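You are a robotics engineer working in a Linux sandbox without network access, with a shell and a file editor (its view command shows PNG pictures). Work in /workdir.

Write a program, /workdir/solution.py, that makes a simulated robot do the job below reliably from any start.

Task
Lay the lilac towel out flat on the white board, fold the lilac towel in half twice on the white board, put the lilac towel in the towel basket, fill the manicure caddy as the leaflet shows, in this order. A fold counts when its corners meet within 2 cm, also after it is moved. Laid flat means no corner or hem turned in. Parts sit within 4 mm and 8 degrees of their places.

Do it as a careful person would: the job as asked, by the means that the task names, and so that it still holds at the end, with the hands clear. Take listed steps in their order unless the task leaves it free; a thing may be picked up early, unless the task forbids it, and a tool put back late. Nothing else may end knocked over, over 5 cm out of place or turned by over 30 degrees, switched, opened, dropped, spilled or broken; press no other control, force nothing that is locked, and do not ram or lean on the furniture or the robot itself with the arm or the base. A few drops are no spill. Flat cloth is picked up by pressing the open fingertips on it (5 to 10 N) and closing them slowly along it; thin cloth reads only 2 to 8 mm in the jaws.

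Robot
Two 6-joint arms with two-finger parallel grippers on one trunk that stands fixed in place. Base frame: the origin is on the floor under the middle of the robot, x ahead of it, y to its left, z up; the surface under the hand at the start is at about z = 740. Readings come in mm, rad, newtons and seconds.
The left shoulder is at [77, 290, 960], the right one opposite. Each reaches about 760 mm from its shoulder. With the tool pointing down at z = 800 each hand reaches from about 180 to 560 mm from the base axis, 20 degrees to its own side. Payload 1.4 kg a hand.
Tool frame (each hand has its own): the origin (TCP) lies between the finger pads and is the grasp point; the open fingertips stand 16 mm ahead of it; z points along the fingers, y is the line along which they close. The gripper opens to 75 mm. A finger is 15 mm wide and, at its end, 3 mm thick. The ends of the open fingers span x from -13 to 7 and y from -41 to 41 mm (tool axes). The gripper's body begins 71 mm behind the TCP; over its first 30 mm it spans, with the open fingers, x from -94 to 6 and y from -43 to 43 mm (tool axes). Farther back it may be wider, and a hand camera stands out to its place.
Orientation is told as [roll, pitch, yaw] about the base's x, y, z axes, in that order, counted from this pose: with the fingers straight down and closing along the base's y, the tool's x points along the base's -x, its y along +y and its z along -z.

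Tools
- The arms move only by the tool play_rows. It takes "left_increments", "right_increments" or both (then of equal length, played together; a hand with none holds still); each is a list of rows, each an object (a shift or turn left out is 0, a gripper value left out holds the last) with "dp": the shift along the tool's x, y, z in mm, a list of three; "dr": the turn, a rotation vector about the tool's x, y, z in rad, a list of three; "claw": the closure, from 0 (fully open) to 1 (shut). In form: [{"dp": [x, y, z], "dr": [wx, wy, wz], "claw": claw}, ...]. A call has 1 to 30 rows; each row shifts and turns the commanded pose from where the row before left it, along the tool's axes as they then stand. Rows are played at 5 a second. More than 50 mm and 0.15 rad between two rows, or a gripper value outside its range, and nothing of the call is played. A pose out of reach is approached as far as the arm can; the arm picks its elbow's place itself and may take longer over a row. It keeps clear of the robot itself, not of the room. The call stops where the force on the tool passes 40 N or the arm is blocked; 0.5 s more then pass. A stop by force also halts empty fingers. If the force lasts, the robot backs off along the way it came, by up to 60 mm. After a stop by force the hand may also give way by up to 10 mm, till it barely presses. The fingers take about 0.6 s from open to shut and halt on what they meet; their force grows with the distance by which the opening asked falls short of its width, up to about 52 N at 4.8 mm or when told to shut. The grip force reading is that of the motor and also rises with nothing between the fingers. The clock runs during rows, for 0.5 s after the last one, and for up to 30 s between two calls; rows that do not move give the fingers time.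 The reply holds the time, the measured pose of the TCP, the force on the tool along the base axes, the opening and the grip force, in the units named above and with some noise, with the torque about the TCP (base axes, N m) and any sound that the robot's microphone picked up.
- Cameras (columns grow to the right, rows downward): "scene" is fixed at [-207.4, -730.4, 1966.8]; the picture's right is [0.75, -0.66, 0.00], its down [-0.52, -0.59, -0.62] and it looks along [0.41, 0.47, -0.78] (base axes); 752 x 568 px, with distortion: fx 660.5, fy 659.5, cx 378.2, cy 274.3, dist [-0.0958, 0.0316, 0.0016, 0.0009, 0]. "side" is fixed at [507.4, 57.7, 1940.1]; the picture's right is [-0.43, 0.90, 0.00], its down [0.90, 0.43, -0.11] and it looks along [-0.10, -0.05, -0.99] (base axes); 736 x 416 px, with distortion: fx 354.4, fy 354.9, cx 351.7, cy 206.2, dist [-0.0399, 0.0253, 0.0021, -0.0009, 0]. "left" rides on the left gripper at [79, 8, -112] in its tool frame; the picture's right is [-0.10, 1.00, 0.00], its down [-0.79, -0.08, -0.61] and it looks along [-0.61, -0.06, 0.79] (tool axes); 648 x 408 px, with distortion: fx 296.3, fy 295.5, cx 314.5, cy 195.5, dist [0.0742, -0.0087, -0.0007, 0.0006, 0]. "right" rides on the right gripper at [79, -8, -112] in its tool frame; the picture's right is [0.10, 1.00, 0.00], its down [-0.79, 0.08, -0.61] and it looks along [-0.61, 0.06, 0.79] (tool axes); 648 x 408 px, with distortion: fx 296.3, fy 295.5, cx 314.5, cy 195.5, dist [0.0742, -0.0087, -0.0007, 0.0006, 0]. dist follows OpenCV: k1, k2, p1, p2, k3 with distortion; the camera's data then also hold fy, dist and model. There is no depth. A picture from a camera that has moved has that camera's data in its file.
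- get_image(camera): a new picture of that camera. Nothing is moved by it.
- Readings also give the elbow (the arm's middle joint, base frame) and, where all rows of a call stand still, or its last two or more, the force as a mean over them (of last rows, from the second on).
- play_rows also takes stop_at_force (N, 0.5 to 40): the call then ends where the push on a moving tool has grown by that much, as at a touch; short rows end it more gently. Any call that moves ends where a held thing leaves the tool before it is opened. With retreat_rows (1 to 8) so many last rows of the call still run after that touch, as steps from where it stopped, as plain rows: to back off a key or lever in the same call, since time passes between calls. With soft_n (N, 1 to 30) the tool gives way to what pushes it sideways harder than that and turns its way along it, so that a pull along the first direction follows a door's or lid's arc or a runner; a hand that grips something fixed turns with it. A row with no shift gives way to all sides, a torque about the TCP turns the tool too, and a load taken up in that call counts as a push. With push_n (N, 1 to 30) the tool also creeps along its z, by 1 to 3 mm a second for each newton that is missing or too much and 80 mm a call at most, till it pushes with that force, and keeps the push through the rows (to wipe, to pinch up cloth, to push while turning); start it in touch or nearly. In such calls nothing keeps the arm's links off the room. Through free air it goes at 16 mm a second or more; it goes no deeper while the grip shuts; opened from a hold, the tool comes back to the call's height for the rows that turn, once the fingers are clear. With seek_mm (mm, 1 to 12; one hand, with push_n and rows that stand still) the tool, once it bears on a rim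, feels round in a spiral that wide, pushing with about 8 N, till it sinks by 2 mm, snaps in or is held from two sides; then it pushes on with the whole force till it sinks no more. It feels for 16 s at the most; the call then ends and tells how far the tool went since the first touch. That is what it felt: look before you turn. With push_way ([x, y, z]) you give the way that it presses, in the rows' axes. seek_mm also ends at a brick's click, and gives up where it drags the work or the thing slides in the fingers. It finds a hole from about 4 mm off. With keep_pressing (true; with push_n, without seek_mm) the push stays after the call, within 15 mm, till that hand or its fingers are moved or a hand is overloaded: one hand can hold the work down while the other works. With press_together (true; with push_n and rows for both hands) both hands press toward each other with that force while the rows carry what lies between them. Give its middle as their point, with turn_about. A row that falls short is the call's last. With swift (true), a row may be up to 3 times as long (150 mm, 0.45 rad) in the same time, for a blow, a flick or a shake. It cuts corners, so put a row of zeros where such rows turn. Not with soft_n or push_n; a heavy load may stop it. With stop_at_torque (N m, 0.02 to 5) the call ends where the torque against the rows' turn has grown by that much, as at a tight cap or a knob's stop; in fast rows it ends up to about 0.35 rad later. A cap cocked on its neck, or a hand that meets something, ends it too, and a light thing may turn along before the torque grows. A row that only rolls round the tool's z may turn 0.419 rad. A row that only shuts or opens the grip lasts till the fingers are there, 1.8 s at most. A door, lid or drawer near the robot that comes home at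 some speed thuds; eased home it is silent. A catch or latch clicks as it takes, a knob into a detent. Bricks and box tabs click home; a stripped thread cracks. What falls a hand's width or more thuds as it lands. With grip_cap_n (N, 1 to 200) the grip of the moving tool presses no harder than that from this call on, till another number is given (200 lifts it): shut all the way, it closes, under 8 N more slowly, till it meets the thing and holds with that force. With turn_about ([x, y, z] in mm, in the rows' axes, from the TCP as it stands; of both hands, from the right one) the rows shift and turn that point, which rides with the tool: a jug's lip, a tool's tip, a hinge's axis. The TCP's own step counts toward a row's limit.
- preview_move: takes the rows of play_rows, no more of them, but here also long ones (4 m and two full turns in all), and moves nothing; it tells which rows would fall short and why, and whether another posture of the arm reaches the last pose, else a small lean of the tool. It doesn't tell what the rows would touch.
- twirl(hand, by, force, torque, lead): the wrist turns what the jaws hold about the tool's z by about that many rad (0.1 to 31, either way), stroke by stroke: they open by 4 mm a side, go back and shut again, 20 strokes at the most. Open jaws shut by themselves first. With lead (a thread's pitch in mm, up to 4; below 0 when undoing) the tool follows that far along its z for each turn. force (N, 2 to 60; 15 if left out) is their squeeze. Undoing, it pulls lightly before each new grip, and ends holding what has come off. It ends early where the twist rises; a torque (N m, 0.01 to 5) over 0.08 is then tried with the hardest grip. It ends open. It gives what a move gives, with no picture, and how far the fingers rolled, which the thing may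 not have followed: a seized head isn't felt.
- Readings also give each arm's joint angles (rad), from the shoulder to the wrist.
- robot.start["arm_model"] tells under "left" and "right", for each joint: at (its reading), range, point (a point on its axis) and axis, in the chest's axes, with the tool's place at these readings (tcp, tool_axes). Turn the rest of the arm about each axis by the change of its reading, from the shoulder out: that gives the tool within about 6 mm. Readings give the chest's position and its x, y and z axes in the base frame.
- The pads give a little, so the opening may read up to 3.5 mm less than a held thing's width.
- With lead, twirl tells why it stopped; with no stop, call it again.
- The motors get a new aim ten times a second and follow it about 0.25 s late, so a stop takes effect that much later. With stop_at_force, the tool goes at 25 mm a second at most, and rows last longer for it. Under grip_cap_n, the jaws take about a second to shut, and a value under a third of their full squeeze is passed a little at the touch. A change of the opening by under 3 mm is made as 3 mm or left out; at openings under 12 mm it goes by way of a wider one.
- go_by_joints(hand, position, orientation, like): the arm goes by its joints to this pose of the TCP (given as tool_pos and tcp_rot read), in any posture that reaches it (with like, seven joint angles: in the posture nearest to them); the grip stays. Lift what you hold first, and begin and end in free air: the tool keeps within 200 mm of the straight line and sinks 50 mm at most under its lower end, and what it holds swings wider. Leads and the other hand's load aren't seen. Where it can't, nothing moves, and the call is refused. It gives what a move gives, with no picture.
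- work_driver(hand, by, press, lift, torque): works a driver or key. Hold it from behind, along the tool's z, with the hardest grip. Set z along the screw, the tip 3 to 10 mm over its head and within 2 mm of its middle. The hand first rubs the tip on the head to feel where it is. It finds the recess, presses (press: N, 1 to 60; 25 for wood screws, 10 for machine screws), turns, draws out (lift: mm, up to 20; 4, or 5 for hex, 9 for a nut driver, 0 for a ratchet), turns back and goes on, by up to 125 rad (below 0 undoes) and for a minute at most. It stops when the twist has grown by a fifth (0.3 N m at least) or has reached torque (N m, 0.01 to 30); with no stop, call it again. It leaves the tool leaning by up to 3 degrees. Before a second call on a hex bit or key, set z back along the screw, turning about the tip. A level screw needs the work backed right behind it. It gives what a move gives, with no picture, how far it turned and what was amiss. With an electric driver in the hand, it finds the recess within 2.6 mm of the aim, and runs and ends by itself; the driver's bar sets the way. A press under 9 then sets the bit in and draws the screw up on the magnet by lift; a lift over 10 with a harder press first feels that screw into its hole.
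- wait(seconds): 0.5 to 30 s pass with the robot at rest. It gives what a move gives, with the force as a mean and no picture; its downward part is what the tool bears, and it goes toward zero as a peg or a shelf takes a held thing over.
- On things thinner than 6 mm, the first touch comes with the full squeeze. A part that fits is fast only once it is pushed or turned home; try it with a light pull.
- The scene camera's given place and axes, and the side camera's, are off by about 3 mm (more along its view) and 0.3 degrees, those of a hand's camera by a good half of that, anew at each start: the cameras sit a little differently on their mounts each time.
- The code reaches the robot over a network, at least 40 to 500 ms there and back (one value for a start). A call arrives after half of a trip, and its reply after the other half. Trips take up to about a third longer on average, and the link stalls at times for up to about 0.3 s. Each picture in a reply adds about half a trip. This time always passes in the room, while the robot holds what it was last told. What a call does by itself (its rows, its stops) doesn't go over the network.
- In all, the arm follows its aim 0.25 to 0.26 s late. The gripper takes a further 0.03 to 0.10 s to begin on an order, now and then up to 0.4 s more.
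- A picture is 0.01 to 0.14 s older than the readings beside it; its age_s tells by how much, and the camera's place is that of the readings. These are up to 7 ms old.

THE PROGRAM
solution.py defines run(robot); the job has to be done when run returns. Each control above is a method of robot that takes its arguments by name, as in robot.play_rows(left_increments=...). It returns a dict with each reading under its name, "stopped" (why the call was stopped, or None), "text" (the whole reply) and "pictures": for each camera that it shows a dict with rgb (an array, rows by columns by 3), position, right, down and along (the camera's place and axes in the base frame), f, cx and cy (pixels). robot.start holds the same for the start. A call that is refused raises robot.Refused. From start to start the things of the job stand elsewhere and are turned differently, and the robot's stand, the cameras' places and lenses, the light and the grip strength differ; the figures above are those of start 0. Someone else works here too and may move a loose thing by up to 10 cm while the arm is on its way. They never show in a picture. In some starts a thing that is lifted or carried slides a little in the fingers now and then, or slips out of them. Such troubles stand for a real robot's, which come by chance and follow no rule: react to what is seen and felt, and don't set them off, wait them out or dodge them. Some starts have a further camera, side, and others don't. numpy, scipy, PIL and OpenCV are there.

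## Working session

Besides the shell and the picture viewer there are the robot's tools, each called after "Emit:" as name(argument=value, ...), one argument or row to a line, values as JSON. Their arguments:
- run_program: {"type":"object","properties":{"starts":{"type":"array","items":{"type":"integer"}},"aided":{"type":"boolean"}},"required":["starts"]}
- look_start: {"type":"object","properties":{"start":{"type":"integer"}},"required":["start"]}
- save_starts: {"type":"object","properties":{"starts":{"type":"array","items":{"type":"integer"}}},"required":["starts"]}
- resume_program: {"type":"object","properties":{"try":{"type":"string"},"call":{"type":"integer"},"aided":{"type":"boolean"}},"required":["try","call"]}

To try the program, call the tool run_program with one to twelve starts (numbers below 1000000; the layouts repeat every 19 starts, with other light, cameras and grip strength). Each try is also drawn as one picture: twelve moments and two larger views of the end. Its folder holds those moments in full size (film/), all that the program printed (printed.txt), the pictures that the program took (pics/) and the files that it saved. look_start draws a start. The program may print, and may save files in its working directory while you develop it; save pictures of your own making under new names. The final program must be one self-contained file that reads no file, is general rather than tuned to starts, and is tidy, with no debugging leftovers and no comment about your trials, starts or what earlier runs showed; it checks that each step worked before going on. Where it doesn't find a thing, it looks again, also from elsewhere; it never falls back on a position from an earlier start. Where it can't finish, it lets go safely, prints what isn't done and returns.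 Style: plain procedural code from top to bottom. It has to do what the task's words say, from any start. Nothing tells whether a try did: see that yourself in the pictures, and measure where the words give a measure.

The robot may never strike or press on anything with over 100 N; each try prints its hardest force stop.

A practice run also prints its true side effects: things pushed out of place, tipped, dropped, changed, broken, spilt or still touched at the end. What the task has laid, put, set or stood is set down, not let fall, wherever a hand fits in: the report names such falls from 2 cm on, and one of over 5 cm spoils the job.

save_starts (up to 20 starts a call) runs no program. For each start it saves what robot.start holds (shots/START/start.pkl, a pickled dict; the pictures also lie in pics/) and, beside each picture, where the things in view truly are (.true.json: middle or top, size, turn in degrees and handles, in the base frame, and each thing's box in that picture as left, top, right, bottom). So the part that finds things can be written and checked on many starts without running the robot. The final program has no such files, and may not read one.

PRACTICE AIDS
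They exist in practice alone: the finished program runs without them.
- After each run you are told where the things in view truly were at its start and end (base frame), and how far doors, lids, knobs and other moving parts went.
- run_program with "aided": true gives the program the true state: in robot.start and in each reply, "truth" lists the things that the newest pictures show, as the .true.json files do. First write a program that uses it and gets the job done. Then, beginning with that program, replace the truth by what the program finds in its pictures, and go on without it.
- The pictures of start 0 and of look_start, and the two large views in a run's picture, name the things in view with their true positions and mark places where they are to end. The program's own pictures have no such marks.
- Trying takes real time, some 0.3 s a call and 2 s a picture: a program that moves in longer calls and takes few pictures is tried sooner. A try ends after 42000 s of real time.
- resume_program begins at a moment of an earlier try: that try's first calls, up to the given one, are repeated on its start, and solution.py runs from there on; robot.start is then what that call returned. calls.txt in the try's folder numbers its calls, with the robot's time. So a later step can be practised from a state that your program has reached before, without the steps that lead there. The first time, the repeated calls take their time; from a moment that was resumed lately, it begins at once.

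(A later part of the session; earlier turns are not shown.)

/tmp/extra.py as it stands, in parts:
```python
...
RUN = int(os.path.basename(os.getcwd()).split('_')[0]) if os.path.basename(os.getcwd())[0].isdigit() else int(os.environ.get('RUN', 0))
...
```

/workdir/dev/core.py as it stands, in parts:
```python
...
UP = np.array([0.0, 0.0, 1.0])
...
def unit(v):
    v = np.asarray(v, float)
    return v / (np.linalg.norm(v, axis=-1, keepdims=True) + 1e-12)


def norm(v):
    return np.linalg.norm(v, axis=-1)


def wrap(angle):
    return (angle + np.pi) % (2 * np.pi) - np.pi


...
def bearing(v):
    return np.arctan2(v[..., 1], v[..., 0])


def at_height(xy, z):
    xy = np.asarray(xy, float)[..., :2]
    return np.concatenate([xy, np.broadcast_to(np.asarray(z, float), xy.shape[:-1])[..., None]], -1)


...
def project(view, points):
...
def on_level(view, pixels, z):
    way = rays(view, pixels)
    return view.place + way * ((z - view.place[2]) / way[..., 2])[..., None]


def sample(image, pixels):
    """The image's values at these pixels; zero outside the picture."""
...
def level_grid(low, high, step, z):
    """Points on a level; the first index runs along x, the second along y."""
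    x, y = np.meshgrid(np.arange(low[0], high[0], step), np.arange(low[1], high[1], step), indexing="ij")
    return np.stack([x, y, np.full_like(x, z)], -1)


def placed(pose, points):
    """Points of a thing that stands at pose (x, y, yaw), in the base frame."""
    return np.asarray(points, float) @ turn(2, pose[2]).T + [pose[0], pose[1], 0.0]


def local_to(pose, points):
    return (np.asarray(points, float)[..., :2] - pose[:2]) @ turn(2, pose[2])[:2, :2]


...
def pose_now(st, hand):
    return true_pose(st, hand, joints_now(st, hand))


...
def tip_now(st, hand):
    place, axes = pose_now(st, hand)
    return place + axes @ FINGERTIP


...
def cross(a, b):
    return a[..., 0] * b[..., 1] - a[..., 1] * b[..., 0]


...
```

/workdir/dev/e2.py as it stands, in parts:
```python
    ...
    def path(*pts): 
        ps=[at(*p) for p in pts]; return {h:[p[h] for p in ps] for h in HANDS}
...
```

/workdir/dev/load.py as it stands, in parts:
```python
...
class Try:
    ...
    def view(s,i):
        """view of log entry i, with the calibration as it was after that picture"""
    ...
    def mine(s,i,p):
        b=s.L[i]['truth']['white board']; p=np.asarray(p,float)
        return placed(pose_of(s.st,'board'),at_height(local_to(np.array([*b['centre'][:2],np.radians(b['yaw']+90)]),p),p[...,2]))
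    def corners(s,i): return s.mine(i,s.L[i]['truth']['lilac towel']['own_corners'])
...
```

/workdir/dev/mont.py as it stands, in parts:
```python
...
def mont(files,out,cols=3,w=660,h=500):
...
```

```bash
cd /workdir/dev; cat t70.py; cat t89.py; cat mont.py; cat ../src/30_cam.py
```

```text
from load import *
# stack crops: t70.py RUN 'snap basket above'
run,tag=sys.argv[1:3]; ims=[]
for d in sorted(glob.glob(f'/workdir/runs/{run}_start*')):
    T=Try(d); L=T.L
    for j in T.shots:
        if L[j]['tag']!=tag: continue
        v=T.view(j); c=T.corners(j); box=T.mine(j,L[j]['truth']['lilac towel']['corners'])[:,:2]; m=box.mean(0)
        ways=unit(box-np.roll(box,1,0)); a=ways[norm(box-np.roll(box,1,0)).argmax()]; a=a*np.sign(a@(m-c[:,:2].mean(0)))
        pose=np.r_[m,bearing(a)]; g=placed(pose,level_grid((-125,-100),(125,100),0.8,765)); im=sample(v.rgb,project(v,g))[...,::-1]
        im=np.clip((im-np.median(im[120:200,90:160].reshape(-1,3),0))*2.2+150,0,255).astype(np.uint8).copy()
        for p in c:
            q=(local_to(pose,on_level(v,project(v,p),765))+(125,100))/0.8
            cv2.circle(im,(int(q[1]),int(q[0])),2,[(255,0,0),(0,160,0),(0,200,255),(0,0,255)][int((c[:,2]<p[2]).sum())],-1)
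        cv2.putText(im,'%d %d'%(T.k,norm(c[:,None,:2]-c[None,:,:2]).max()),(3,305),0,0.6,(0,0,200),2); ims.append(im)
h,w=ims[0].shape[:2]; mont(ims,'/workdir/v/m1.png',5,w,h)
from load import *
# end views, raw crops round the corner: t89.py RUN tag
run,tag=sys.argv[1:3]; ims=[]
for d in sorted(glob.glob(f'/workdir/runs/{run}_start*')):
    T=Try(d); L=T.L
    for j in T.shots:
        if L[j]['tag']!=tag: continue
        v=T.view(j); c=T.corners(j); box=T.mine(j,L[j]['truth']['lilac towel']['corners'])[:,:2]; m=box.mean(0)
        ways=unit(box-np.roll(box,1,0)); a=ways[norm(box-np.roll(box,1,0)).argmax()]; a=a*np.sign(a@(m-c[:,:2].mean(0)))
        pose=np.r_[m,bearing(a)]; g=placed(pose,level_grid((-135,-100),(15,100),0.63,755)); im=sample(v.rgb,project(v,g))[...,::-1]
        ref=np.median(im[170:220,120:200].reshape(-1,3),0); im=np.clip(im/ref*190,0,255).astype(np.uint8).copy()
        for p in c:
            q=(local_to(pose,on_level(v,project(v,p),755))+(135,100))/0.63
            cv2.circle(im,(int(q[1]),int(q[0])),2,[(255,0,0),(0,160,0),(0,200,255),(0,0,255)][int((c[:,2]<p[2]).sum())],-1)
        e=v.place-c.mean(0); e=np.r_[local_to(np.r_[0,0,pose[2]],e),e[2]]
        cv2.putText(im,'%d %d %s'%(T.k,norm(c[:,None,:2]-c[None,:,:2]).max(),e.round().astype(int).tolist()),(3,230),0,0.5,(0,0,200),1); ims.append(im)
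h,w=ims[0].shape[:2]; mont(ims,'/workdir/v/m1.png',4,w,h)
import cv2, numpy as np, sys
def mont(files,out,cols=3,w=660,h=500):
    ims=[]
    for f in files:
        im=cv2.imread(f) if isinstance(f,str) else f
        s=min(w/im.shape[1],h/im.shape[0])
        im=cv2.resize(im,None,fx=s,fy=s,interpolation=cv2.INTER_AREA if s<1 else cv2.INTER_CUBIC)
        c=np.zeros((h,w,3),np.uint8); c[:im.shape[0],:im.shape[1]]=im
        if isinstance(f,str): cv2.putText(c,f[-30:],(4,14),0,0.45,(0,255,255),1)
        ims.append(c)
    while len(ims)%cols: ims.append(np.zeros((h,w,3),np.uint8))
    cv2.imwrite(out,np.vstack([np.hstack(ims[i:i+cols]) for i in range(0,len(ims),cols)]))
if __name__=='__main__':
    mont(sys.argv[5:],sys.argv[1],int(sys.argv[2]),int(sys.argv[3]),int(sys.argv[4]))
# ---------------------------------------------------------------- cameras and self-calibration
#
# One Kalman filter holds, for each arm, joint offsets (6), sag of shoulder and elbow (2), a shift of
# its foot (3), the camera's seat (6) and the play that the joints have at present (6), and then
# x, y and yaw of the board and of the caddy.

ARM_SIGMA = np.r_[np.radians([0.7, 1.5, 1.5, 2.5, 1.5, 1.2, 0.5, 0.5]), 7.0, 3.0, 3.0,
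                  [1.2] * 3, [0.003] * 3, np.radians([0.15, 0.15, 0.2, 0.3, 0.3, 0.3])]
SLOT = {"left": slice(0, 23), "right": slice(23, 46), "board": slice(46, 49), "caddy": slice(49, 52)}
FINGER_PARTS = (np.array([[8, -1, 17], [-8, -1, 17], [8, 3, 17], [8, 8, -15], [-32, -1, -12], [8, -1, -15]], float),
                np.array([[8, 8, -15], [-32, -1, -12], [8, -1, -15], [7, 27, -52], [7, 28, -70], [-50, -1, -36],
                          [-50, -1, -70], [-50, 28, -70]], float))
PALM = np.array([[x, y, z] for x in (-20, 8) for y in (-45, 45) for z in (-59, -100)], float)


def true_joints(st, hand, q, belief=None):
    x = (st.belief if belief is None else belief)[SLOT[hand]]
    forearm = np.sin(q[1] + q[2] - FOREARM_BEND)
    sag = np.array([0, x[6] * (np.sin(q[1]) + forearm - 1.5), x[7] * (forearm - 0.9), 0, 0, 0])
    return q + x[:6] + sag + x[17:] * np.exp(-norm(q - st.seen_at[hand]) / 0.8)


def true_pose(st, hand, q, belief=None):
    place, axes = chain(hand, true_joints(st, hand, q, belief))[:2]
    return place + (st.belief if belief is None else belief)[SLOT[hand]][8:11], axes


def joints_to_read(st, hand, place, axes):
    """The joint readings at which the tool truly has this pose."""
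    q = joints_for(hand, place - st.belief[SLOT[hand]][8:11], axes)
    middle = q.reshape(-1, 6).mean(0)
    return q - (true_joints(st, hand, middle) - middle)


def seat_camera(st, view, belief=None):
    """The view with its camera where the calibration puts it."""
    x = (st.belief if belief is None else belief)[SLOT[view.name]]
    place, axes = true_pose(st, view.name, view.q, belief)
    own = st.camera[view.name]
    return SimpleNamespace(**{**vars(view), "place": place + axes @ (own.place + x[11:14]), "tool": place,
                              "tool_axes": axes, "axes": axes @ rot_of(x[14:17]) @ own.axes})


def raw_view(name, picture):
    u, _, vt = np.linalg.svd(np.array([picture["right"], picture["down"], picture["along"]], float).T)
    lens = np.array([[picture["f"], 0, picture["cx"]], [0, picture.get("fy", picture["f"]), picture["cy"]], [0, 0, 1.0]])
    return SimpleNamespace(name=name, rgb=np.asarray(picture["rgb"]), place=np.array(picture["position"], float),
                           axes=u @ vt, lens=lens, dist=np.array(picture.get("dist", np.zeros(5)), float))


def finger_mask(st, hand, width):
    """The part of a hand's picture that its own gripper leaves free."""
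    own = st.camera[hand]
    free = np.ones(own.rgb.shape[:2], np.uint8)
    for part in [PALM] + [(part + [0, width / 2, 0]) * [1, side, 1] for part in FINGER_PARTS for side in (-1, 1)]:
        cv2.fillConvexPoly(free, cv2.convexHull(np.int32(project(own, part))), 0)
    return cv2.erode(free, np.ones((7, 7), np.uint8))


def hide_arm(st, view, hand):
    """Leave out of a view what this arm covers."""
    place, axes = pose_now(st, hand)
    joints = chain(hand, joints_now(st, hand))[2]
    centres, radii = balls(place, axes, st.reply[hand + "_grip_width"])
    centres = np.concatenate([centres] + [np.linspace(joints[i], joints[i + 1], 9) for i in (1, 2, 3)])
    radii = np.r_[radii + 10, np.full(27, 60.0)]
    depths = (centres - view.place) @ view.axes[:, 2]
    for pixel, depth, radius in zip(project(view, centres), depths, radii):
        if depth > radius:
            cv2.circle(view.free, (int(pixel[0]), int(pixel[1])), int(1.15 * view.lens[0, 0] * radius / depth), 0, -1)


def past_shelf(eye, points):
    """Whether the lines of sight from eye down through these points miss the robot's own shelf."""
    way = points - eye
    level = eye + way * ((SHELF_TOP - eye[..., 2]) / np.minimum(way[..., 2], -1e-6))[..., None]
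    return (eye[..., 2] < SHELF_TOP) | (np.abs(level[..., :2]) > SHELF_SIZE / 2 + 3).any(-1)


def make_view(st, name, picture):
    view = raw_view(name, picture)
    view.soft = cv2.GaussianBlur(view.rgb.astype(np.float32), (0, 0), 0.7) + 3.0
    view.free = np.ones(view.rgb.shape[:2], np.uint8)
    if name in HANDS:
        axes = view.axes @ st.camera[name].axes.T
        view.q = joints_for(name, view.place - axes @ st.camera[name].place, axes)
        view.free = finger_mask(st, name, st.reply[name + "_grip_width"])
        view = seat_camera(st, view)
    pixels = np.stack(np.meshgrid(*[np.arange(0, size + 7, 8) for size in view.free.shape[::-1]]), -1)
    clear = past_shelf(view.place, view.place + rays(view, pixels)).astype(np.uint8)
    view.free &= cv2.erode(np.kron(clear, np.ones((8, 8), np.uint8)), np.ones((9, 9), np.uint8))[:len(view.free), :view.free.shape[1]]
    for hand in HANDS:
        if hand != name:
            hide_arm(st, view, hand)
    return view


def look(st, name):
    return make_view(st, name, st.robot.get_image(camera=name)["pictures"][name])


def project(view, points):
    local = (np.asarray(points, float) - view.place) @ view.axes
    depth = np.maximum(local[..., 2], 1.0)
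    x, y = local[..., 0] / depth, local[..., 1] / depth
    k1, k2, p1, p2, k3 = view.dist
    r2 = np.minimum(x * x + y * y, 2.2)
    gain = 1 + r2 * (k1 + r2 * (k2 + r2 * k3))
    u = view.lens[0, 0] * (x * gain + 2 * p1 * x * y + p2 * (r2 + 2 * x * x)) + view.lens[0, 2]
    v = view.lens[1, 1] * (y * gain + p1 * (r2 + 2 * y * y) + 2 * p2 * x * y) + view.lens[1, 2]
    return np.clip(np.stack([u, v], -1), -5000, 5000)


def rays(view, pixels):
    pixels = np.asarray(pixels, float)
    flat = cv2.undistortPointsIter(pixels.reshape(-1, 1, 2), view.lens, view.dist, None, None, (3, 20, 1e-7))
    return (at_height(flat.reshape(-1, 2), 1.0) @ view.axes.T).reshape(pixels.shape[:-1] + (3,))


def on_level(view, pixels, z):
    way = rays(view, pixels)
    return view.place + way * ((z - view.place[2]) / way[..., 2])[..., None]


def sample(image, pixels):
    """The image's values at these pixels; zero outside the picture."""
    flat = pixels.reshape(-1, 2).astype(np.float32)
    rows = -(-len(flat) // 1024)
    grid = np.resize(flat, (rows, 1024, 2))
    values = cv2.remap(image.astype(np.float32), grid[..., 0], grid[..., 1], cv2.INTER_LINEAR)
    return values.reshape((-1,) + image.shape[2:])[:len(flat)].reshape(pixels.shape[:-1] + image.shape[2:])


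def in_sight(view, pixels):
    return sample(view.free, pixels) > 0.99


def level_grid(low, high, step, z):
    """Points on a level; the first index runs along x, the second along y."""
    x, y = np.meshgrid(np.arange(low[0], high[0], step), np.arange(low[1], high[1], step), indexing="ij")
    return np.stack([x, y, np.full_like(x, z)], -1)


def placed(pose, points):
    """Points of a thing that stands at pose (x, y, yaw), in the base frame."""
    return np.asarray(points, float) @ turn(2, pose[2]).T + [pose[0], pose[1], 0.0]


def local_to(pose, points):
    return (np.asarray(points, float)[..., :2] - pose[:2]) @ turn(2, pose[2])[:2, :2]


def pose_of(st, thing):
    return st.belief[SLOT[thing]].copy()


def set_pose(st, thing, pose, spread):
    """Take a thing's pose as newly found, to within spread."""
    slot = SLOT[thing]
    st.belief[slot] = pose
    st.doubt[slot, :] = st.doubt[:, slot] = 0
    st.doubt[slot, slot] = np.diag(np.array([spread, spread, spread / 200]) ** 2)


def loosen(st, thing, spread):
    st.doubt[SLOT[thing], SLOT[thing]] += np.diag(np.array([spread, spread, spread / 200]) ** 2)


def register(st, view, thing, find_edges, reaches, least):
    """Fit the calibration and the thing's pose to its edges in a hand's picture.

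    find_edges(view, pose, reach) gives points of the thing, the pixels where its edges were found within
    reach of them, and the edges' normals. Returns the view as corrected, or None if they do not fit.
    """
    hand = view.name
    play = np.arange(SLOT[hand].stop - 6, SLOT[hand].stop)
    kept = np.ones(len(st.belief))
    kept[play] = 0.8 * np.exp(-norm(view.q - st.seen_at[hand]) / 0.8)
    prior, doubt = st.belief * kept, st.doubt * np.outer(kept, kept)
    doubt[play, play] += ARM_SIGMA[17:] ** 2 * (1 - kept[play] ** 2)
    seen_before, st.seen_at[hand] = st.seen_at[hand], view.q
    used = np.r_[SLOT[hand], SLOT[thing]]
    steps = np.r_[ARM_SIGMA, 1.0, 1.0, 0.005] * 0.01
    belief, trust = prior.copy(), np.linalg.inv(doubt)

    def pixels(guess, points):
        return project(seat_camera(st, view, guess), placed(guess[SLOT[thing]], points))

    for reach in reaches:
        points, found, normals = find_edges(seat_camera(st, view, belief), belief[SLOT[thing]], reach)
        if len(points) < least:
            st.seen_at[hand] = seen_before
            return None
        now = pixels(belief, points)
        slope = np.zeros((len(points), len(belief)))
        for index, step in zip(used, steps):
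            slope[:, index] = ((pixels(belief + step * (np.arange(len(belief)) == index), points) - now) * normals).sum(1) / step
        miss = ((found - now) * normals).sum(1)
        change = np.zeros(len(belief))
        for scale in (reach, reach / 2, reach / 4, reach / 6):
            left = miss - slope @ change
            weight = 1 / (1 + (left / max(scale, 0.6)) ** 2) ** 2 * min(1.0, 25 / len(points)) / 0.5 ** 2
            gained = trust + slope.T @ (slope * weight[:, None])
            change = np.linalg.solve(gained, slope.T @ (weight * miss) + trust @ (prior - belief))
        belief += change
    fits = np.abs(miss - slope @ change) < 1.2
    if fits.sum() < least or fits.mean() < 0.6 or (belief - prior) @ trust @ (belief - prior) > 45:
        st.seen_at[hand] = seen_before
        return None
    st.belief, st.doubt = belief, np.linalg.inv(gained)
    return seat_camera(st, view)


def edge_profiles(view, points, along, outward, reach):
    """Lines of pixels across a modelled edge, running outward: middles, normals, offsets and pixels."""
    middle = project(view, points)
    way = unit(project(view, points + along) - middle)
    normals = np.stack([-way[:, 1], way[:, 0]], -1)
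    normals *= np.sign(((project(view, points + outward) - middle) * normals).sum(1))[:, None]
    offsets = np.arange(-reach - 3, reach + 3.1, 0.5)
    return middle, normals, offsets, middle[:, None] + offsets[None, :, None] * normals[:, None]


def step_offset(profiles, offsets, best, span):
    """Where each profile makes its step, within the window of span samples that starts at best."""
    window = np.take_along_axis(profiles, best[:, None] + np.arange(span + 1), 1)
    share = np.clip((window - window[:, :1]) / (window[:, -1:] - window[:, :1] + 1e-9), 0, 1)
    return offsets[best + span] - 0.5 * (share.sum(1) - 0.5)


# ---------------------------------------------------------------- the white board

def warmth(colours):
    """Low on the board and the towel, high on wood."""
    return np.log((colours[..., 0] + 1e-3) / (colours[..., 2] + 1e-3))


def lilac(colours):
    """About zero on white, grey and wood, high on the towel."""
    return np.log((colours[..., 0] + 1) * (colours[..., 2] + 1) / (colours[..., 1] + 1) ** 2)


def rectangle(size):
    return np.array([[1, 1], [-1, 1], [-1, -1], [1, -1]]) * np.asarray(size) / 2


def board_edges(view, pose, reach):
    corners = at_height(rectangle(BOARD_SIZE), BOARD_Z)
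    points = np.concatenate([np.linspace(a, b, 70)[1:-1] for a, b in zip(corners, np.roll(corners, -1, 0))])
    along = np.repeat(unit(np.roll(corners, -1, 0) - corners), 68, 0) @ turn(2, pose[2]).T
    middle, normals, offsets, lines = edge_profiles(view, placed(pose, points), along, np.cross(along, UP), reach)
    colours, free = sample(view.soft, lines), in_sight(view, lines)
    warm, blue, span = warmth(colours), colours[..., 2], 12
    rise = warm[:, span:] - warm[:, :-span]
    rise *= free[:, span:] & free[:, :-span] & (blue[:, :-span] > np.maximum(85, 1.15 * blue[:, span:]))
    rise *= (warm[:, :-span] < 0.5) & (colours[:, :-span, 1] > 0.97 * blue[:, :-span]) & (colours[:, span:, 0] > 60)
    best, good = rise.argmax(1), rise.max(1) > 0.25
    offset = step_offset(blue, offsets, best, span)
    return points[good], (middle + offset[:, None] * normals)[good], normals[good]


def best_rectangle(score, grid, size, bands, yaws):
    """The pose of a rectangle that best fits a map. bands: (from, to, weight), by distance outside its outline."""
    step = grid[1, 0, 0] - grid[0, 0, 0]
    half = int((norm(size) / 2 + 30) / step)
    offsets = level_grid([-half * step] * 2, [(half + 0.5) * step] * 2, step, 0.0)
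    best = (-np.inf, None)
    for yaw in yaws:
        outside = (np.abs(local_to(np.array([0, 0, yaw]), offsets)) - np.asarray(size) / 2).max(-1)
        kernel = np.zeros(outside.shape, np.float32)
        for low, high, weight in bands:
            band = (outside >= low) & (outside < high)
            kernel[band] = weight / band.sum()
        fit = cv2.filter2D(score.astype(np.float32), -1, kernel, borderType=cv2.BORDER_CONSTANT)
        cell = np.unravel_index(fit.argmax(), fit.shape)
        best = max(best, (fit[cell], np.r_[grid[cell][:2], yaw]), key=lambda item: item[0])
    return best


def find_board(st, views):
    """Search these views for the board; True if it is there."""
    grid = level_grid((100, -520), (900, 520), 5.0, BOARD_Z)
    votes, count = np.zeros(grid.shape[:2]), np.zeros(grid.shape[:2])
    for view in views:
        pixels = project(view, grid)
        colours, free = sample(view.soft, pixels), in_sight(view, pixels)
        warm, light = warmth(colours), colours[..., 0] > 0.45 * np.percentile(view.soft[..., 0], 97)
        vote = free * light * np.clip((0.47 - warm) / 0.08, -1, 1) * np.where(lilac(colours) > 0.16, 0.02, 1)
        votes, count = votes + vote, count + np.abs(vote)
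    fit, pose = best_rectangle(votes / np.maximum(count, 1), grid, BOARD_SIZE, ((-35, -5, 1), (5, 30, -1)), np.radians(np.arange(-42, 43, 3)))
    if fit > 0.7:
        set_pose(st, "board", pose, 10.0)
    return fit > 0.7


def look_at_board(st, hand):
    """A picture by this hand, its camera's pose corrected by the board's edges where they show."""
    view = look(st, hand)
    fitted = register(st, view, "board", board_edges, (28, 12, 5, 3), 40)
    st.board_seen = fitted is not None
    return fitted or view
```

```bash
cd /workdir/dev; cat > t91.py <<'E'
from load import *
# corner crops of the in-basket views: t91.py RUN[,RUN] tag
ims=[]
for run in sys.argv[1].split(','):
  for d in sorted(glob.glob(f'/workdir/runs/{run}_start*')):
    T=Try(d); L=T.L; last=-9
    for j in T.shots:
        if L[j]['tag']!=sys.argv[2] or j-last<6: continue
        last=j
        v=T.view(j); c=T.corners(j); box=T.mine(j,L[j]['truth']['lilac towel']['corners'])[:,:2]; m=box.mean(0)
        ways=unit(box-np.roll(box,1,0)); a=ways[norm(box-np.roll(box,1,0)).argmax()]; a=a*np.sign(a@(m-c[:,:2].mean(0)))
        pose=np.r_[np.median(c[:,:2],0),bearing(a)]; g=placed(pose,level_grid((-30,-30),(90,90),0.5,762)); im=sample(v.rgb,project(v,g))[...,::-1]
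        ref=np.median(im[170:220,170:220].reshape(-1,3),0); im=np.clip((im/ref-1)*400+170,0,255).astype(np.uint8).copy()
        for p in c:
            q=(local_to(pose,on_level(v,project(v,p),762))+(30,30))/0.5
            cv2.circle(im,(int(q[1]),int(q[0])),2,[(255,0,0),(0,160,0),(0,200,255),(0,0,255)][int((c[:,2]<p[2]).sum())],-1)
        e=v.place-c.mean(0); e=np.r_[local_to(np.r_[0,0,pose[2]],e),e[2]]
        cv2.putText(im,'%d %d %s'%(T.k,norm(c[:,None,:2]-c[None,:,:2]).max(),e.round().astype(int).tolist()),(3,232),0,0.45,(0,0,200),1); ims.append(im)
h,w=ims[0].shape[:2]; mont(ims[:30],'/workdir/v/m1.png',6,w,h)
E
python3 t91.py 025,028 in_basket
```

```text
(no output)
```

View /workdir/v/m1.png

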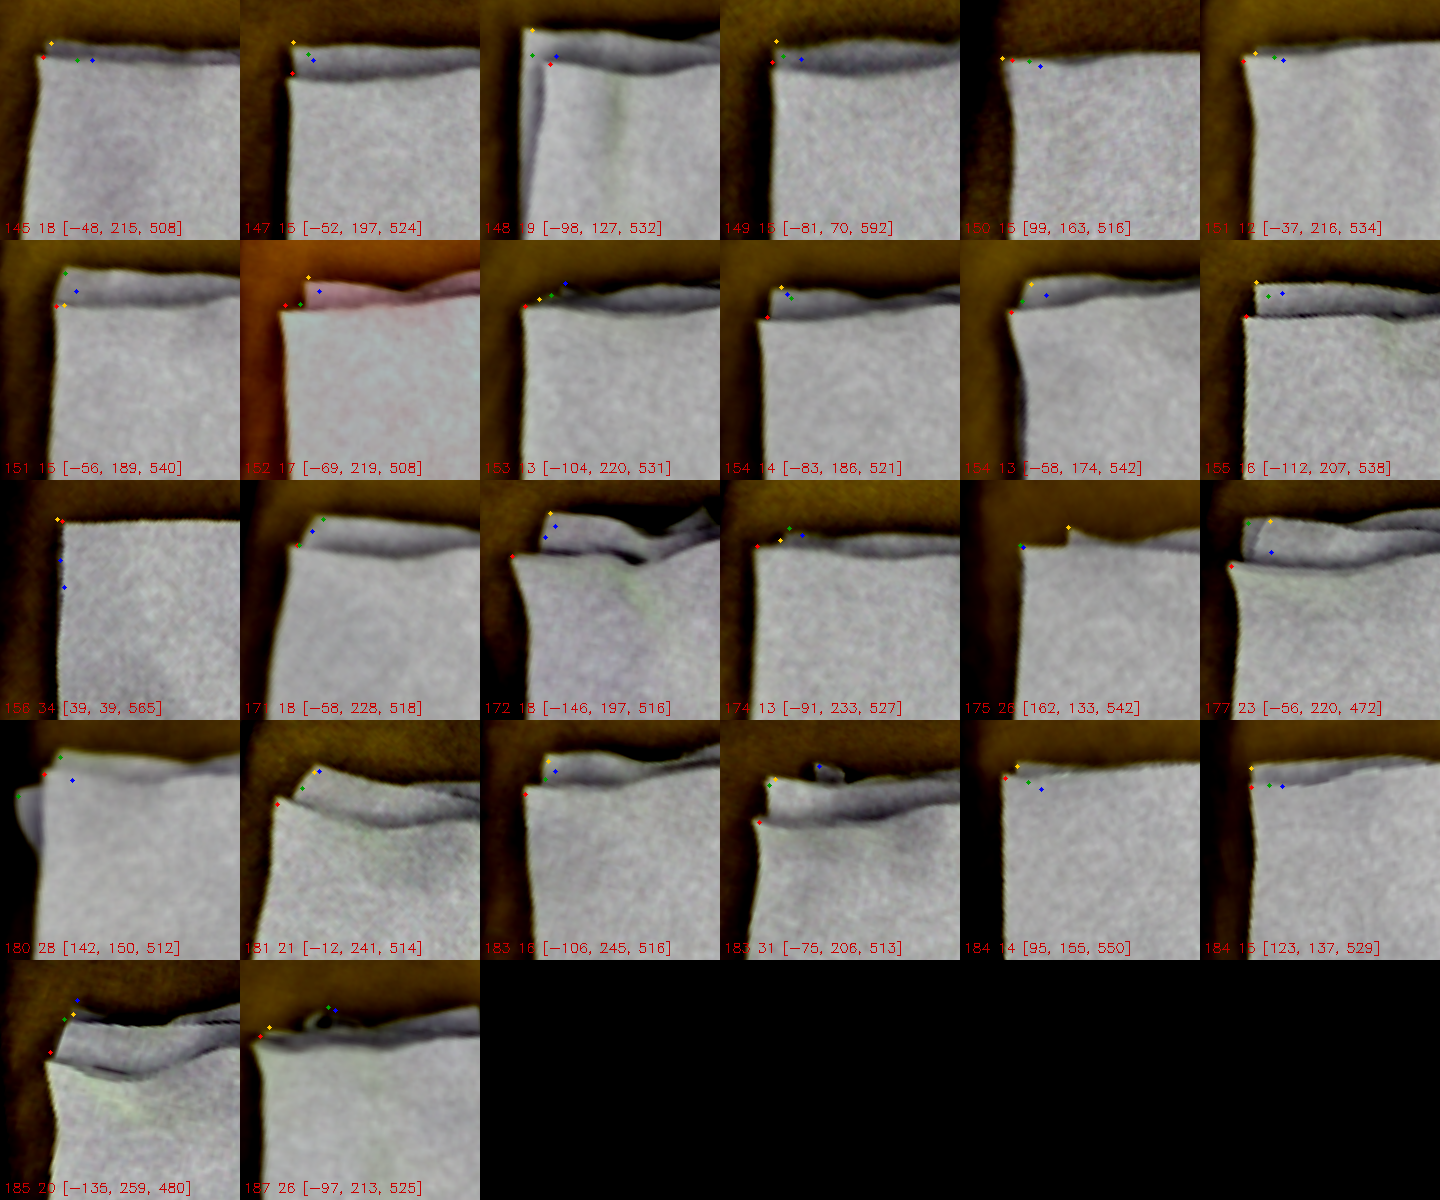

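```bash
cd /workdir/dev; cat > t92.py <<'E'
from load import *
import glob
rows=[]
for d in sorted(glob.glob('/workdir/runs/02[5-9]_start*'))+sorted(glob.glob('/workdir/runs/03*_start*')):
    if not os.path.exists(d+'/log.pkl'): continue
    T=Try(d); L=T.L; st=T.st
    for e in [i for i,l in enumerate(L) if l['tag']=='put_away' and L[i-1]['tag']=='pinch']:
        try: end=[i for i in range(e,len(L)) if L[i]['tag']!='put_away'][0]-1
        except IndexError: continue
        if end-e<5: continue
        p=e-1
        while L[p]['tag']=='pinch': p-=1
        c=T.corners(p); o=np.argsort(c[:,2])
        def rel(i):
            st.belief=L[i]['belief'].copy(); st.seen_at=dict(L[i]['seen_at']); st.reply=L[i]['r']; R=pose_now(st,'right')[1]
            inw=unit(at_height(R[:,1],0)); return (T.corners(i)[o]-tip_now(st,'right'))@np.array([inw,np.cross(inw,UP),UP]).T
        idx=[e-3,e-2,e-1,e,end-4,end-3,end-2,end-1,end]
        P=np.array([rel(i) for i in idx]); w=L[e-3]['r']['right_grip_width']
        if P[0,2,0]>P[0,3,0]: P=P[:,[0,1,3,2]]
        rows.append(dict(d=d[-12:],P=P,w=w,n=end-e,rev=L[end]['r']['right_tcp_rot'][2]))
pickle.dump(rows,open('/tmp/pa.pkl','wb'))
E
python3 t92.py; python3 - <<'E'
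import pickle,numpy as np
np.set_printoptions(precision=0,suppress=True,linewidth=220)
R=pickle.load(open('/tmp/pa.pkl','rb'))
sp=lambda c: np.linalg.norm(c[:,None,:2]-c[None,:,:2],axis=-1).max()
names='open shut lift30 high over down pressed opened left'.split()
for run in ('025','028','030'):
    S=[r for r in R if r['d'][:3]==run and r['w']<56 and sp(r['P'][-1])<30]; P=np.array([r['P'] for r in S]); print(run,len(S),{r['n'] for r in S})
    for k,n in enumerate(names):
        m=P[:,k].mean(0); D=P[:,k]-P[:,k].mean(1,keepdims=True); s=D.std(0)
        print('%8s'%n,'x',m[:,0],'y',m[:,1],'z',m[:,2],'sdx',s[:,0],'sdy',s[:,1],'spread %.1f'%np.mean([sp(p) for p in P[:,k]]))
E
```

```text
025 12 {5}
    open x [-10.  -9. -14.   0.] y [42. 44. 43. 40.] z [-1.  5. 14. 18.] sdx [2. 2. 2. 1.] sdy [3. 3. 3. 4.] spread 15.7
    shut x [-18. -17. -17. -12.] y [34. 39. 40. 39.] z [-0.  8. 19. 26.] sdx [2. 2. 2. 3.] sdy [3. 3. 3. 4.] spread 12.4
  lift30 x [-18. -14. -12.  -6.] y [34. 39. 38. 37.] z [-2.  5. 19. 24.] sdx [3. 2. 3. 2.] sdy [2. 3. 3. 4.] spread 14.2
    high x [-19. -16. -14.  -8.] y [32. 38. 36. 34.] z [ 3.  9. 22. 27.] sdx [3. 2. 3. 3.] sdy [3. 3. 3. 4.] spread 14.7
    over x [-19. -13. -11.  -4.] y [28. 36. 36. 38.] z [-1.  6. 19. 24.] sdx [5. 2. 3. 3.] sdy [4. 3. 5. 4.] spread 19.9
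    down x [-19. -13. -11.  -5.] y [27. 35. 35. 37.] z [-5.  5. 19. 24.] sdx [3. 1. 3. 1.] sdy [4. 3. 5. 4.] spread 18.7
 pressed x [-17. -13. -10.  -5.] y [27. 35. 35. 38.] z [-4.  6. 20. 25.] sdx [2. 2. 3. 2.] sdy [3. 3. 5. 4.] spread 18.9
  opened x [ 4.  4. -3.  7.] y [31. 37. 38. 39.] z [-3.  2.  9. 17.] sdx [3. 3. 4. 4.] sdy [3. 3. 4. 4.] spread 16.4
    left x [19. 20. 13. 23.] y [34. 39. 41. 42.] z [-78. -72. -66. -59.] sdx [2. 2. 4. 2.] sdy [3. 3. 3. 4.] spread 15.6
028 6 {5}
    open x [-13. -11. -15.  -0.] y [46. 47. 38. 44.] z [-2.  5. 12. 19.] sdx [1. 1. 2. 2.] sdy [2. 3. 6. 2.] spread 17.8
    shut x [-19. -17. -15. -11.] y [38. 42. 34. 42.] z [ 3.  9. 19. 27.] sdx [2. 3. 3. 2.] sdy [3. 3. 7. 3.] spread 15.0
  lift30 x [-18. -14. -10.  -5.] y [38. 41. 33. 41.] z [ 2.  7. 18. 24.] sdx [2. 3. 3. 2.] sdy [3. 3. 7. 3.] spread 17.3
    high x [-21. -15. -12.  -8.] y [35. 39. 31. 38.] z [ 6. 11. 20. 28.] sdx [4. 3. 3. 3.] sdy [5. 3. 7. 3.] spread 18.7
    over x [-20. -13.  -8.  -3.] y [34. 39. 33. 42.] z [-2.  4. 16. 22.] sdx [4. 2. 2. 3.] sdy [5. 4. 9. 4.] spread 22.9
    down x [-21. -16. -10.  -6.] y [32. 38. 31. 41.] z [-7.  6. 18. 24.] sdx [3. 2. 2. 2.] sdy [5. 4. 9. 3.] spread 21.3
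 pressed x [-21. -16.  -9.  -6.] y [32. 38. 32. 42.] z [-5.  7. 18. 24.] sdx [3. 2. 2. 3.] sdy [5. 4. 9. 3.] spread 21.4
  opened x [-0.  3. -1.  6.] y [35. 38. 36. 42.] z [-3.  4. 11. 19.] sdx [4. 3. 5. 1.] sdy [5. 5. 9. 2.] spread 19.2
    left x [15. 16. 11. 20.] y [40. 42. 41. 48.] z [-78. -72. -66. -58.] sdx [0. 3. 4. 1.] sdy [ 6.  6. 10.  4.] spread 19.4
030 6 {5}
    open x [ -5. -11. -12.   4.] y [32. 32. 29. 29.] z [-2.  4. 13. 16.] sdx [1. 2. 2. 1.] sdy [2. 2. 2. 2.] spread 17.3
    shut x [ -9.  -9. -14. -11.] y [27. 28. 25. 28.] z [-1.  8. 22. 22.] sdx [3. 1. 2. 1.] sdy [3. 4. 2. 3.] spread 9.7
  lift30 x [-11.  -6.  -9.  -5.] y [25. 27. 24. 27.] z [-4.  7. 21. 20.] sdx [3. 1. 2. 1.] sdy [3. 4. 3. 2.] spread 10.0
    high x [-12.  -8. -11.  -8.] y [25. 26. 21. 24.] z [-1.  9. 22. 22.] sdx [3. 1. 2. 1.] sdy [3. 4. 3. 3.] spread 10.5
    over x [-7. -5. -8. -3.] y [23. 23. 19. 27.] z [-5.  8. 21. 19.] sdx [2. 1. 1. 1.] sdy [3. 4. 4. 2.] spread 12.3
    down x [-8. -4. -6. -2.] y [20. 21. 18. 26.] z [-6.  8. 22. 19.] sdx [3. 1. 1. 1.] sdy [3. 4. 4. 2.] spread 12.9
 pressed x [-8. -3. -5. -1.] y [21. 22. 19. 27.] z [-4.  9. 23. 20.] sdx [4. 1. 2. 2.] sdy [4. 4. 5. 2.] spread 14.2
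  opened x [10.  5.  1. 10.] y [20. 22. 19. 26.] z [-4.  2. 11. 15.] sdx [3. 4. 2. 3.] sdy [4. 2. 4. 3.] spread 15.1
    left x [24. 19. 16. 25.] y [23. 27. 25. 29.] z [-78. -72. -63. -57.] sdx [1. 4. 3. 3.] sdy [4. 3. 4. 3.] spread 14.7
```

```bash
cd /workdir; ls shots | tr '\n' ' '; cat dev/t75.py | head -30; cat dev/blind.py | head -40; cat runs/029_start196/printed.txt; tail -5 runs/029_start196/calls.txt
```

```text
0 1 10 11 12 13 14 15 157 158 159 16 160 161 162 163 164 165 166 167 168 17 18 2 3 4 5 6 7 8 9 from blind import *
import core
for k in sys.argv[2:]:
    B=Blind(f'/workdir/runs/{sys.argv[1]}_start{k}'); st=B.st; ims=[]
    for v in B.views():
        if v.tool[2]<930: continue
        tw=towel_map(st,v)
        if tw.area<12000: continue
        e,real=outline(tw)
        if real.mean()<0.8: continue
        b=pose_of(st,'board'); m=tw.grid[tw.mask].mean(0); txt=''
        stage=int(np.argmin([abs(np.log(tw.area/np.prod(s[0]))) for s in SHAPES]))
        inb=local_to(b,m)[1]<-280
        pose=np.r_[m,b[2]+np.pi/2] if inb else b
        t2=towel_map(st,v,SHAPES[stage][1]); e2=outline(t2)[0]; f=four_corners(e2,pose) if len(e2)>=80 else None
        if f is not None:
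            fl=flaws_of(t2,*f,stage,pose,BOARD_SIZE+16); bad={a:x for a,x in fl.items() if x>=1}
            txt='%d '%stage+(' '.join('%s%.2f'%(a[:2],x) for a,x in bad.items()) if len(bad)<4 else 'x') + ('OK' if not bad else '')+(' L%.0f'%(fl['long']*187) if stage==2 else '')
        im=ortho(v,np.r_[m if inb else b[:2],0],748,2.6,(210,260))[0]
        cv2.putText(im,'%.0f %s'%(v.t,v.name[0]),(2,13),0,0.45,(0,0,220),1); cv2.putText(im,txt,(2,156),0,0.42,(200,0,0),1); ims.append(im)
    mont(ims,f'/workdir/v/b{k}.png',8,200,162)
# views of an unlogged try, rebuilt from its pictures
from load import *
class Blind:
    def __init__(s,d):
        s.d=d; s.k=k=int(d.split('_start')[-1]); s.start=pickle.load(open(f'/workdir/shots/{k}/start.pkl','rb')); s.st=st=start_state(SimpleNamespace(start=s.start))
        files=sorted(glob.glob(d+'/pics/*.png'),key=lambda f:int(os.path.basename(f).split('_')[0])); s.files=[f for f in files if not os.path.basename(f).startswith('000')]
        s.times=[float(l.split()[1]) for l in open(d+'/calls.txt') if 'get_image' in l]
        b=[t for c in ('scene','left','right') for t in json.load(open(f'/workdir/shots/{k}/pics/000_{c}.true.json'))['things'] if t['name']=='white board' and 'centre' in t][0]
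        set_pose(st,'board',[*b['centre'][:2],np.radians(b['yaw']+90)],5.0)
        st.reply=dict(s.start)
        for h in HANDS:
            st.reply[h+'_tool_pos']=[290,330*SIDE[h],990]; st.reply[h+'_tcp_rot']=[0,-0.25,0]; st.reply[h+'_grip_width']=0.0
    def views(s):
        st=s.st
        for f,t in zip(s.files,s.times):
            c=f[:-4].split('_')[-1]
            if c not in HANDS: continue
            p=json.load(open(f[:-4]+'.json')); p['rgb']=cv2.imread(f)[:,:,::-1].copy()
            v=make_view(st,c,p); loosen(st,'board',0.5); r=register(st,v,'board',board_edges,(28,12,5,3),40)
            v=r or v; v.t=t; v.file=f; v.ok=r is not None
            yield v
The towel lies folded in its basket and the caddy is filled.
314 725.9 s play_rows
315 726.0 s get_image
316 731.0 s play_rows
317 731.0 s get_image
318 737.7 s play_rows
```

```bash
cd /workdir/dev; python3 - <<'E'
import pickle,numpy as np
np.set_printoptions(precision=1,suppress=True,linewidth=220)
R=pickle.load(open('/tmp/pa.pkl','rb'))
sp=lambda c: np.linalg.norm(c[...,:,None,:2]-c[...,None,:,:2],axis=-1).max((-1,-2))
res=[];M={}
for run in ('025','028','030'):
    S=[r for r in R if r['d'][:3]==run and r['w']<56 and sp(r['P'][-1])<30]; P=np.array([r['P'][-1,:,:2] for r in S]); P-=P.mean(1,keepdims=True)
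    M[run]=P.mean(0); res.append(P-P.mean(0)); print(run,M[run].T)
res=np.concatenate(res).reshape(-1,8); C=res.T@res/(len(res)-3)
N=np.random.default_rng(0).multivariate_normal(np.zeros(8),C,20000).reshape(-1,4,2)
def show(n,m,k=1): s=sp(m+k*N); print(n,'mean %.1f  P>20 %.3f'%(s.mean(),(s>20).mean()))
for r in M: show(r,M[r])
show('029 guess',np.array([[1,-3],[1,0],[-6,0.5],[4,3]]))
show('y zero',np.array([[1,0],[1,0],[-6,0],[4,0]]))
show('all zero',np.zeros((4,2)))
show('gap 5',np.array([[0,0],[0,0],[-2.5,0],[2.5,0]]))
show('029 guess, noise .8',np.array([[1,-3],[1,0],[-6,0.5],[4,3]]),0.8)
print(np.sqrt(np.diag(C)).reshape(4,2).T)
# relation pre -> post
S=[r for r in R if r['w']<56 and sp(r['P'][-1])<30]
for ax in (0,1):
  for a,b in ((0,2),(0,3),(2,3),(0,1)):
    pre=np.array([r['P'][0,b,ax]-r['P'][0,a,ax] for r in S]); post=np.array([r['P'][-1,b,ax]-r['P'][-1,a,ax] for r in S]); k=np.polyfit(pre,post,1)
    print('xy'[ax],a+1,b+1,'pre %.1f sd %.1f post %.1f sd %.1f slope %.2f resid %.1f'%(pre.mean(),pre.std(),post.mean(),post.std(),k[0],(post-np.polyval(k,pre)).std()))
E
```

```text
025 [[ 0.5  1.5 -6.2  4.2]
 [-5.3 -0.2  2.2  3.3]]
028 [[-0.6  0.4 -4.5  4.7]
 [-3.3 -0.4 -1.6  5.3]]
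030 [[ 3.1 -2.1 -5.3  4.3]
 [-3.   1.3 -1.5  3.2]]
025 mean 17.4  P>20 0.277
028 mean 16.9  P>20 0.255
030 mean 16.5  P>20 0.216
029 guess mean 16.2  P>20 0.214
y zero mean 15.3  P>20 0.173
all zero mean 12.5  P>20 0.099
gap 5 mean 13.2  P>20 0.108
029 guess, noise .8 mean 14.3  P>20 0.097
[[2.  3.4 3.9 2.4]
 [4.7 4.3 6.  3.9]]
x 1 3 pre -4.0 sd 3.4 post -6.4 sd 4.9 slope 0.58 resid 4.5
x 1 4 pre 10.9 sd 2.8 post 3.4 sd 3.3 slope 0.45 resid 3.0
x 3 4 pre 14.9 sd 2.7 post 9.9 sd 5.0 slope 1.04 resid 4.1
x 1 2 pre 0.1 sd 4.1 post -0.6 sd 4.7 slope 0.76 resid 3.5
y 1 3 pre -2.1 sd 6.8 post 4.5 sd 10.1 slope 1.09 resid 6.9
y 1 4 pre -1.8 sd 4.8 post 8.0 sd 7.1 slope 0.75 resid 6.2
y 3 4 pre 0.3 sd 6.2 post 3.5 sd 6.3 slope 0.93 resid 2.5
y 1 2 pre 1.7 sd 2.9 post 4.3 sd 3.9 slope 0.54 resid 3.5
```

```bash
cd /workdir/dev; cat > t93.py <<'E'
from load import *
import glob
rows=[]
for d in sorted(glob.glob('/workdir/runs/02[5-9]_start*'))+sorted(glob.glob('/workdir/runs/03*_start*')):
    if not os.path.exists(d+'/log.pkl'): continue
    T=Try(d); L=T.L; st=T.st
    for e in [i for i,l in enumerate(L) if l['tag']=='put_away' and L[i-1]['tag']=='pinch']:
        try: end=[i for i in range(e,len(L)) if L[i]['tag']!='put_away'][0]-1
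        except IndexError: continue
        if end-e<5: continue
        p=e-1
        while L[p]['tag']=='pinch': p-=1
        c=T.corners(p); o=np.argsort(c[:,2]); ax=[]
        def rel(i):
            st.belief=L[i]['belief'].copy(); st.seen_at=dict(L[i]['seen_at']); st.reply=L[i]['r']; R=pose_now(st,'right')[1]
            inw=unit(at_height(R[:,1],0)); F=np.array([inw,np.cross(inw,UP),UP]); ax.append((bearing(inw),R[:,2]@F[0],R[:,2]@F[1],st.reply['right_grip_width'],*tip_now(st,'right'))); return (T.corners(i)[o]-tip_now(st,'right'))@F.T
        idx=[e-3,e-2,e-1,e,end-4,end-3,end-2,end-1,end]
        P=np.array([rel(i) for i in idx]); w=L[e-3]['r']['right_grip_width']; ax=np.array(ax)
        if P[0,2,0]>P[0,3,0]: P=P[:,[0,1,3,2]]
        if w>56: continue
        y=P[:,2:,1].mean(1)-P[:,0,1]; y2=P[:,1,1]-P[:,0,1]
        print(d[-12:].replace('_start',':'),'L%2d'%(T.k%19),'pre %3.0f'%y[0],'shift',*['%3.0f'%v for v in (y-y[0])[[1,2,3,4,5,7,8]]],'| turn %5.2f'%wrap(ax[5,0]-ax[0,0]),'side %5.2f %5.2f %5.2f'%tuple(ax[[1,4,6],2]),'lean %5.2f %5.2f'%tuple(ax[[1,6],1]),'w %.1f %.1f'%tuple(ax[[2,5],3]),'c1x %3.0f'%P[0,0,0],'z0 %.0f %.0f'%(ax[0,6]-745,ax[1,6]-745))
E
python3 t93.py
```

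```text
025:145 L12 pre  10 shift   8   4   1  10   9   5   7 | turn -1.69 side  0.16  0.16  0.15 lean  0.51  0.28 w 8.1 7.8 c1x -14 z0 7 9
025:147 L14 pre  -2 shift   4   2   6  17   8   5   5 | turn -1.54 side  0.09  0.15  0.15 lean  0.49  0.27 w 8.1 8.1 c1x  -9 z0 3 3
025:148 L15 pre  -9 shift   5   4   1   3   7  10  13 | turn -1.61 side  0.13  0.19  0.15 lean  0.50  0.27 w 7.9 7.6 c1x  -9 z0 4 5
025:149 L16 pre  -1 shift   3   4   4   6  11  14  13 | turn -1.68 side  0.12  0.20  0.15 lean  0.51  0.26 w 8.5 8.1 c1x  -7 z0 6 7
025:150 L17 pre   0 shift   7   7  11  14  11  11  11 | turn  1.65 side  0.13  0.16  0.15 lean  0.50  0.28 w 7.2 7.0 c1x  -2 z0 0 4
025:151 L18 pre  -3 shift   6   5   1   7  15  15  14 | turn -1.58 side  0.12  0.15  0.16 lean  0.51  0.27 w 7.4 7.4 c1x  -6 z0 5 9
025:151 L18 pre   1 shift  -1  -1  -2   0  -1   3   3 | turn -1.57 side  0.11  0.16  0.16 lean  0.51  0.27 w 8.3 8.1 c1x -13 z0 4 5
025:152 L 0 pre  -6 shift  10   9  13  24  23  10  11 | turn -1.56 side  0.15  0.16  0.16 lean  0.49  0.27 w 7.8 7.8 c1x -10 z0 4 4
025:153 L 1 pre   4 shift   7  -1  -3   5   6   5   6 | turn -1.65 side  0.11  0.15  0.15 lean  0.51  0.27 w 7.6 7.2 c1x -13 z0 4 6
025:154 L 2 pre   0 shift   7   5   4   5   5   2   0 | turn -1.53 side  0.10  0.15  0.16 lean  0.51  0.27 w 7.7 7.4 c1x -14 z0 4 6
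025:154 L 2 pre   4 shift   3   1   1   2   1   5   5 | turn -1.50 side  0.11  0.15  0.15 lean  0.51  0.26 w 7.8 7.5 c1x -16 z0 4 4
025:155 L 3 pre   2 shift   5   4   3  11  11   7   8 | turn -1.61 side  0.13  0.19  0.15 lean  0.50  0.29 w 7.6 7.6 c1x -11 z0 5 8
025:156 L 4 pre  -7 shift   1   6  -3 -31  10  15  15 | turn  1.58 side  0.12  0.12  0.15 lean  0.52  0.28 w 7.4 6.6 c1x  -7 z0 4 7
028:171 L 0 pre  -6 shift   4   4  10   8   5   4   2 | turn -1.68 side  0.15  0.17  0.16 lean  0.47  0.27 w 7.8 7.5 c1x -12 z0 7 7
028:174 L 3 pre  -2 shift   0   1   0  10  10  13  11 | turn -1.64 side  0.11  0.19  0.15 lean  0.49  0.26 w 8.0 7.6 c1x -12 z0 5 5
028:175 L 4 pre -14 shift   2   1  -2   1   4  -1  -1 | turn  1.54 side  0.09  0.12  0.15 lean  0.48  0.27 w 8.2 7.8 c1x -10 z0 3 4
028:183 L12 pre  -2 shift   6   6   8   9   6   5   5 | turn -1.68 side  0.14  0.18  0.15 lean  0.50  0.26 w 8.3 7.8 c1x -14 z0 5 5
028:184 L13 pre  -0 shift   9   6   6  16  20  12  13 | turn  1.51 side  0.16 -0.04  0.15 lean  0.48  0.25 w 7.4 7.2 c1x -13 z0 6 8
028:187 L16 pre  -4 shift   5   5   2   6  10  19  28 | turn -1.66 side  0.13  0.20  0.15 lean  0.49  0.27 w 8.3 7.8 c1x -19 z0 4 4
030:175 L 4 pre  -9 shift   4   4  -2 -27  20  24  24 | turn  1.54 side  0.12  0.11  0.15 lean  0.50  0.27 w 7.6 6.7 c1x  -6 z0 3 5
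030:177 L 6 pre  -6 shift   3   3  -1   9 -26 -24 -23 | turn -1.46 side  0.13 -0.05 -0.04 lean  0.51  0.28 w 7.7 6.8 c1x  -5 z0 6 7
030:180 L 9 pre -14 shift   4   4  -0 -34  -9  -6  -4 | turn  1.53 side  0.12  0.03  0.15 lean  0.51  0.27 w 7.5 6.8 c1x  -4 z0 4 7
030:181 L10 pre  -1 shift  -1   0  -3   3   1  11  12 | turn -1.41 side  0.16  0.16  0.16 lean  0.51  0.29 w 7.6 7.3 c1x  -3 z0 9 12
030:183 L12 pre  -2 shift   6   7   6  10  12  14  15 | turn -1.64 side  0.17  0.17  0.14 lean  0.50  0.27 w 6.9 6.7 c1x  -7 z0 5 6
030:184 L13 pre  -7 shift  -1   1  -4 -25 -19 -11  -8 | turn  1.55 side  0.13 -0.04  0.15 lean  0.51  0.27 w 7.4 6.7 c1x  -3 z0 6 9
030:185 L14 pre -10 shift   4   5   2   4  10   1   1 | turn -1.53 side  0.11  0.15  0.15 lean  0.50  0.26 w 7.4 7.4 c1x  -5 z0 4 8
030:190 L 0 pre  -6 shift   3   3  -2   2   4  10  11 | turn -1.63 side  0.18  0.17  0.16 lean  0.48  0.28 w 7.6 7.6 c1x  -5 z0 5 7
030:191 L 1 pre  -3 shift   7   4   2   3   4   2   4 | turn -1.56 side  0.11  0.15  0.15 lean  0.51  0.26 w 6.8 7.2 c1x  -4 z0 4 8
030:193 L 3 pre   2 shift   1   0  -2   1   2  -1  -2 | turn -1.69 side  0.12  0.19  0.15 lean  0.50  0.27 w 7.4 7.4 c1x  -8 z0 3 6
030:197 L 7 pre  -8 shift   4   0 -72 -30 -14 -12  -9 | turn -1.68 side  0.10  0.15  0.15 lean  0.51  0.27 w 6.8 6.7 c1x  -4 z0 3 4
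```

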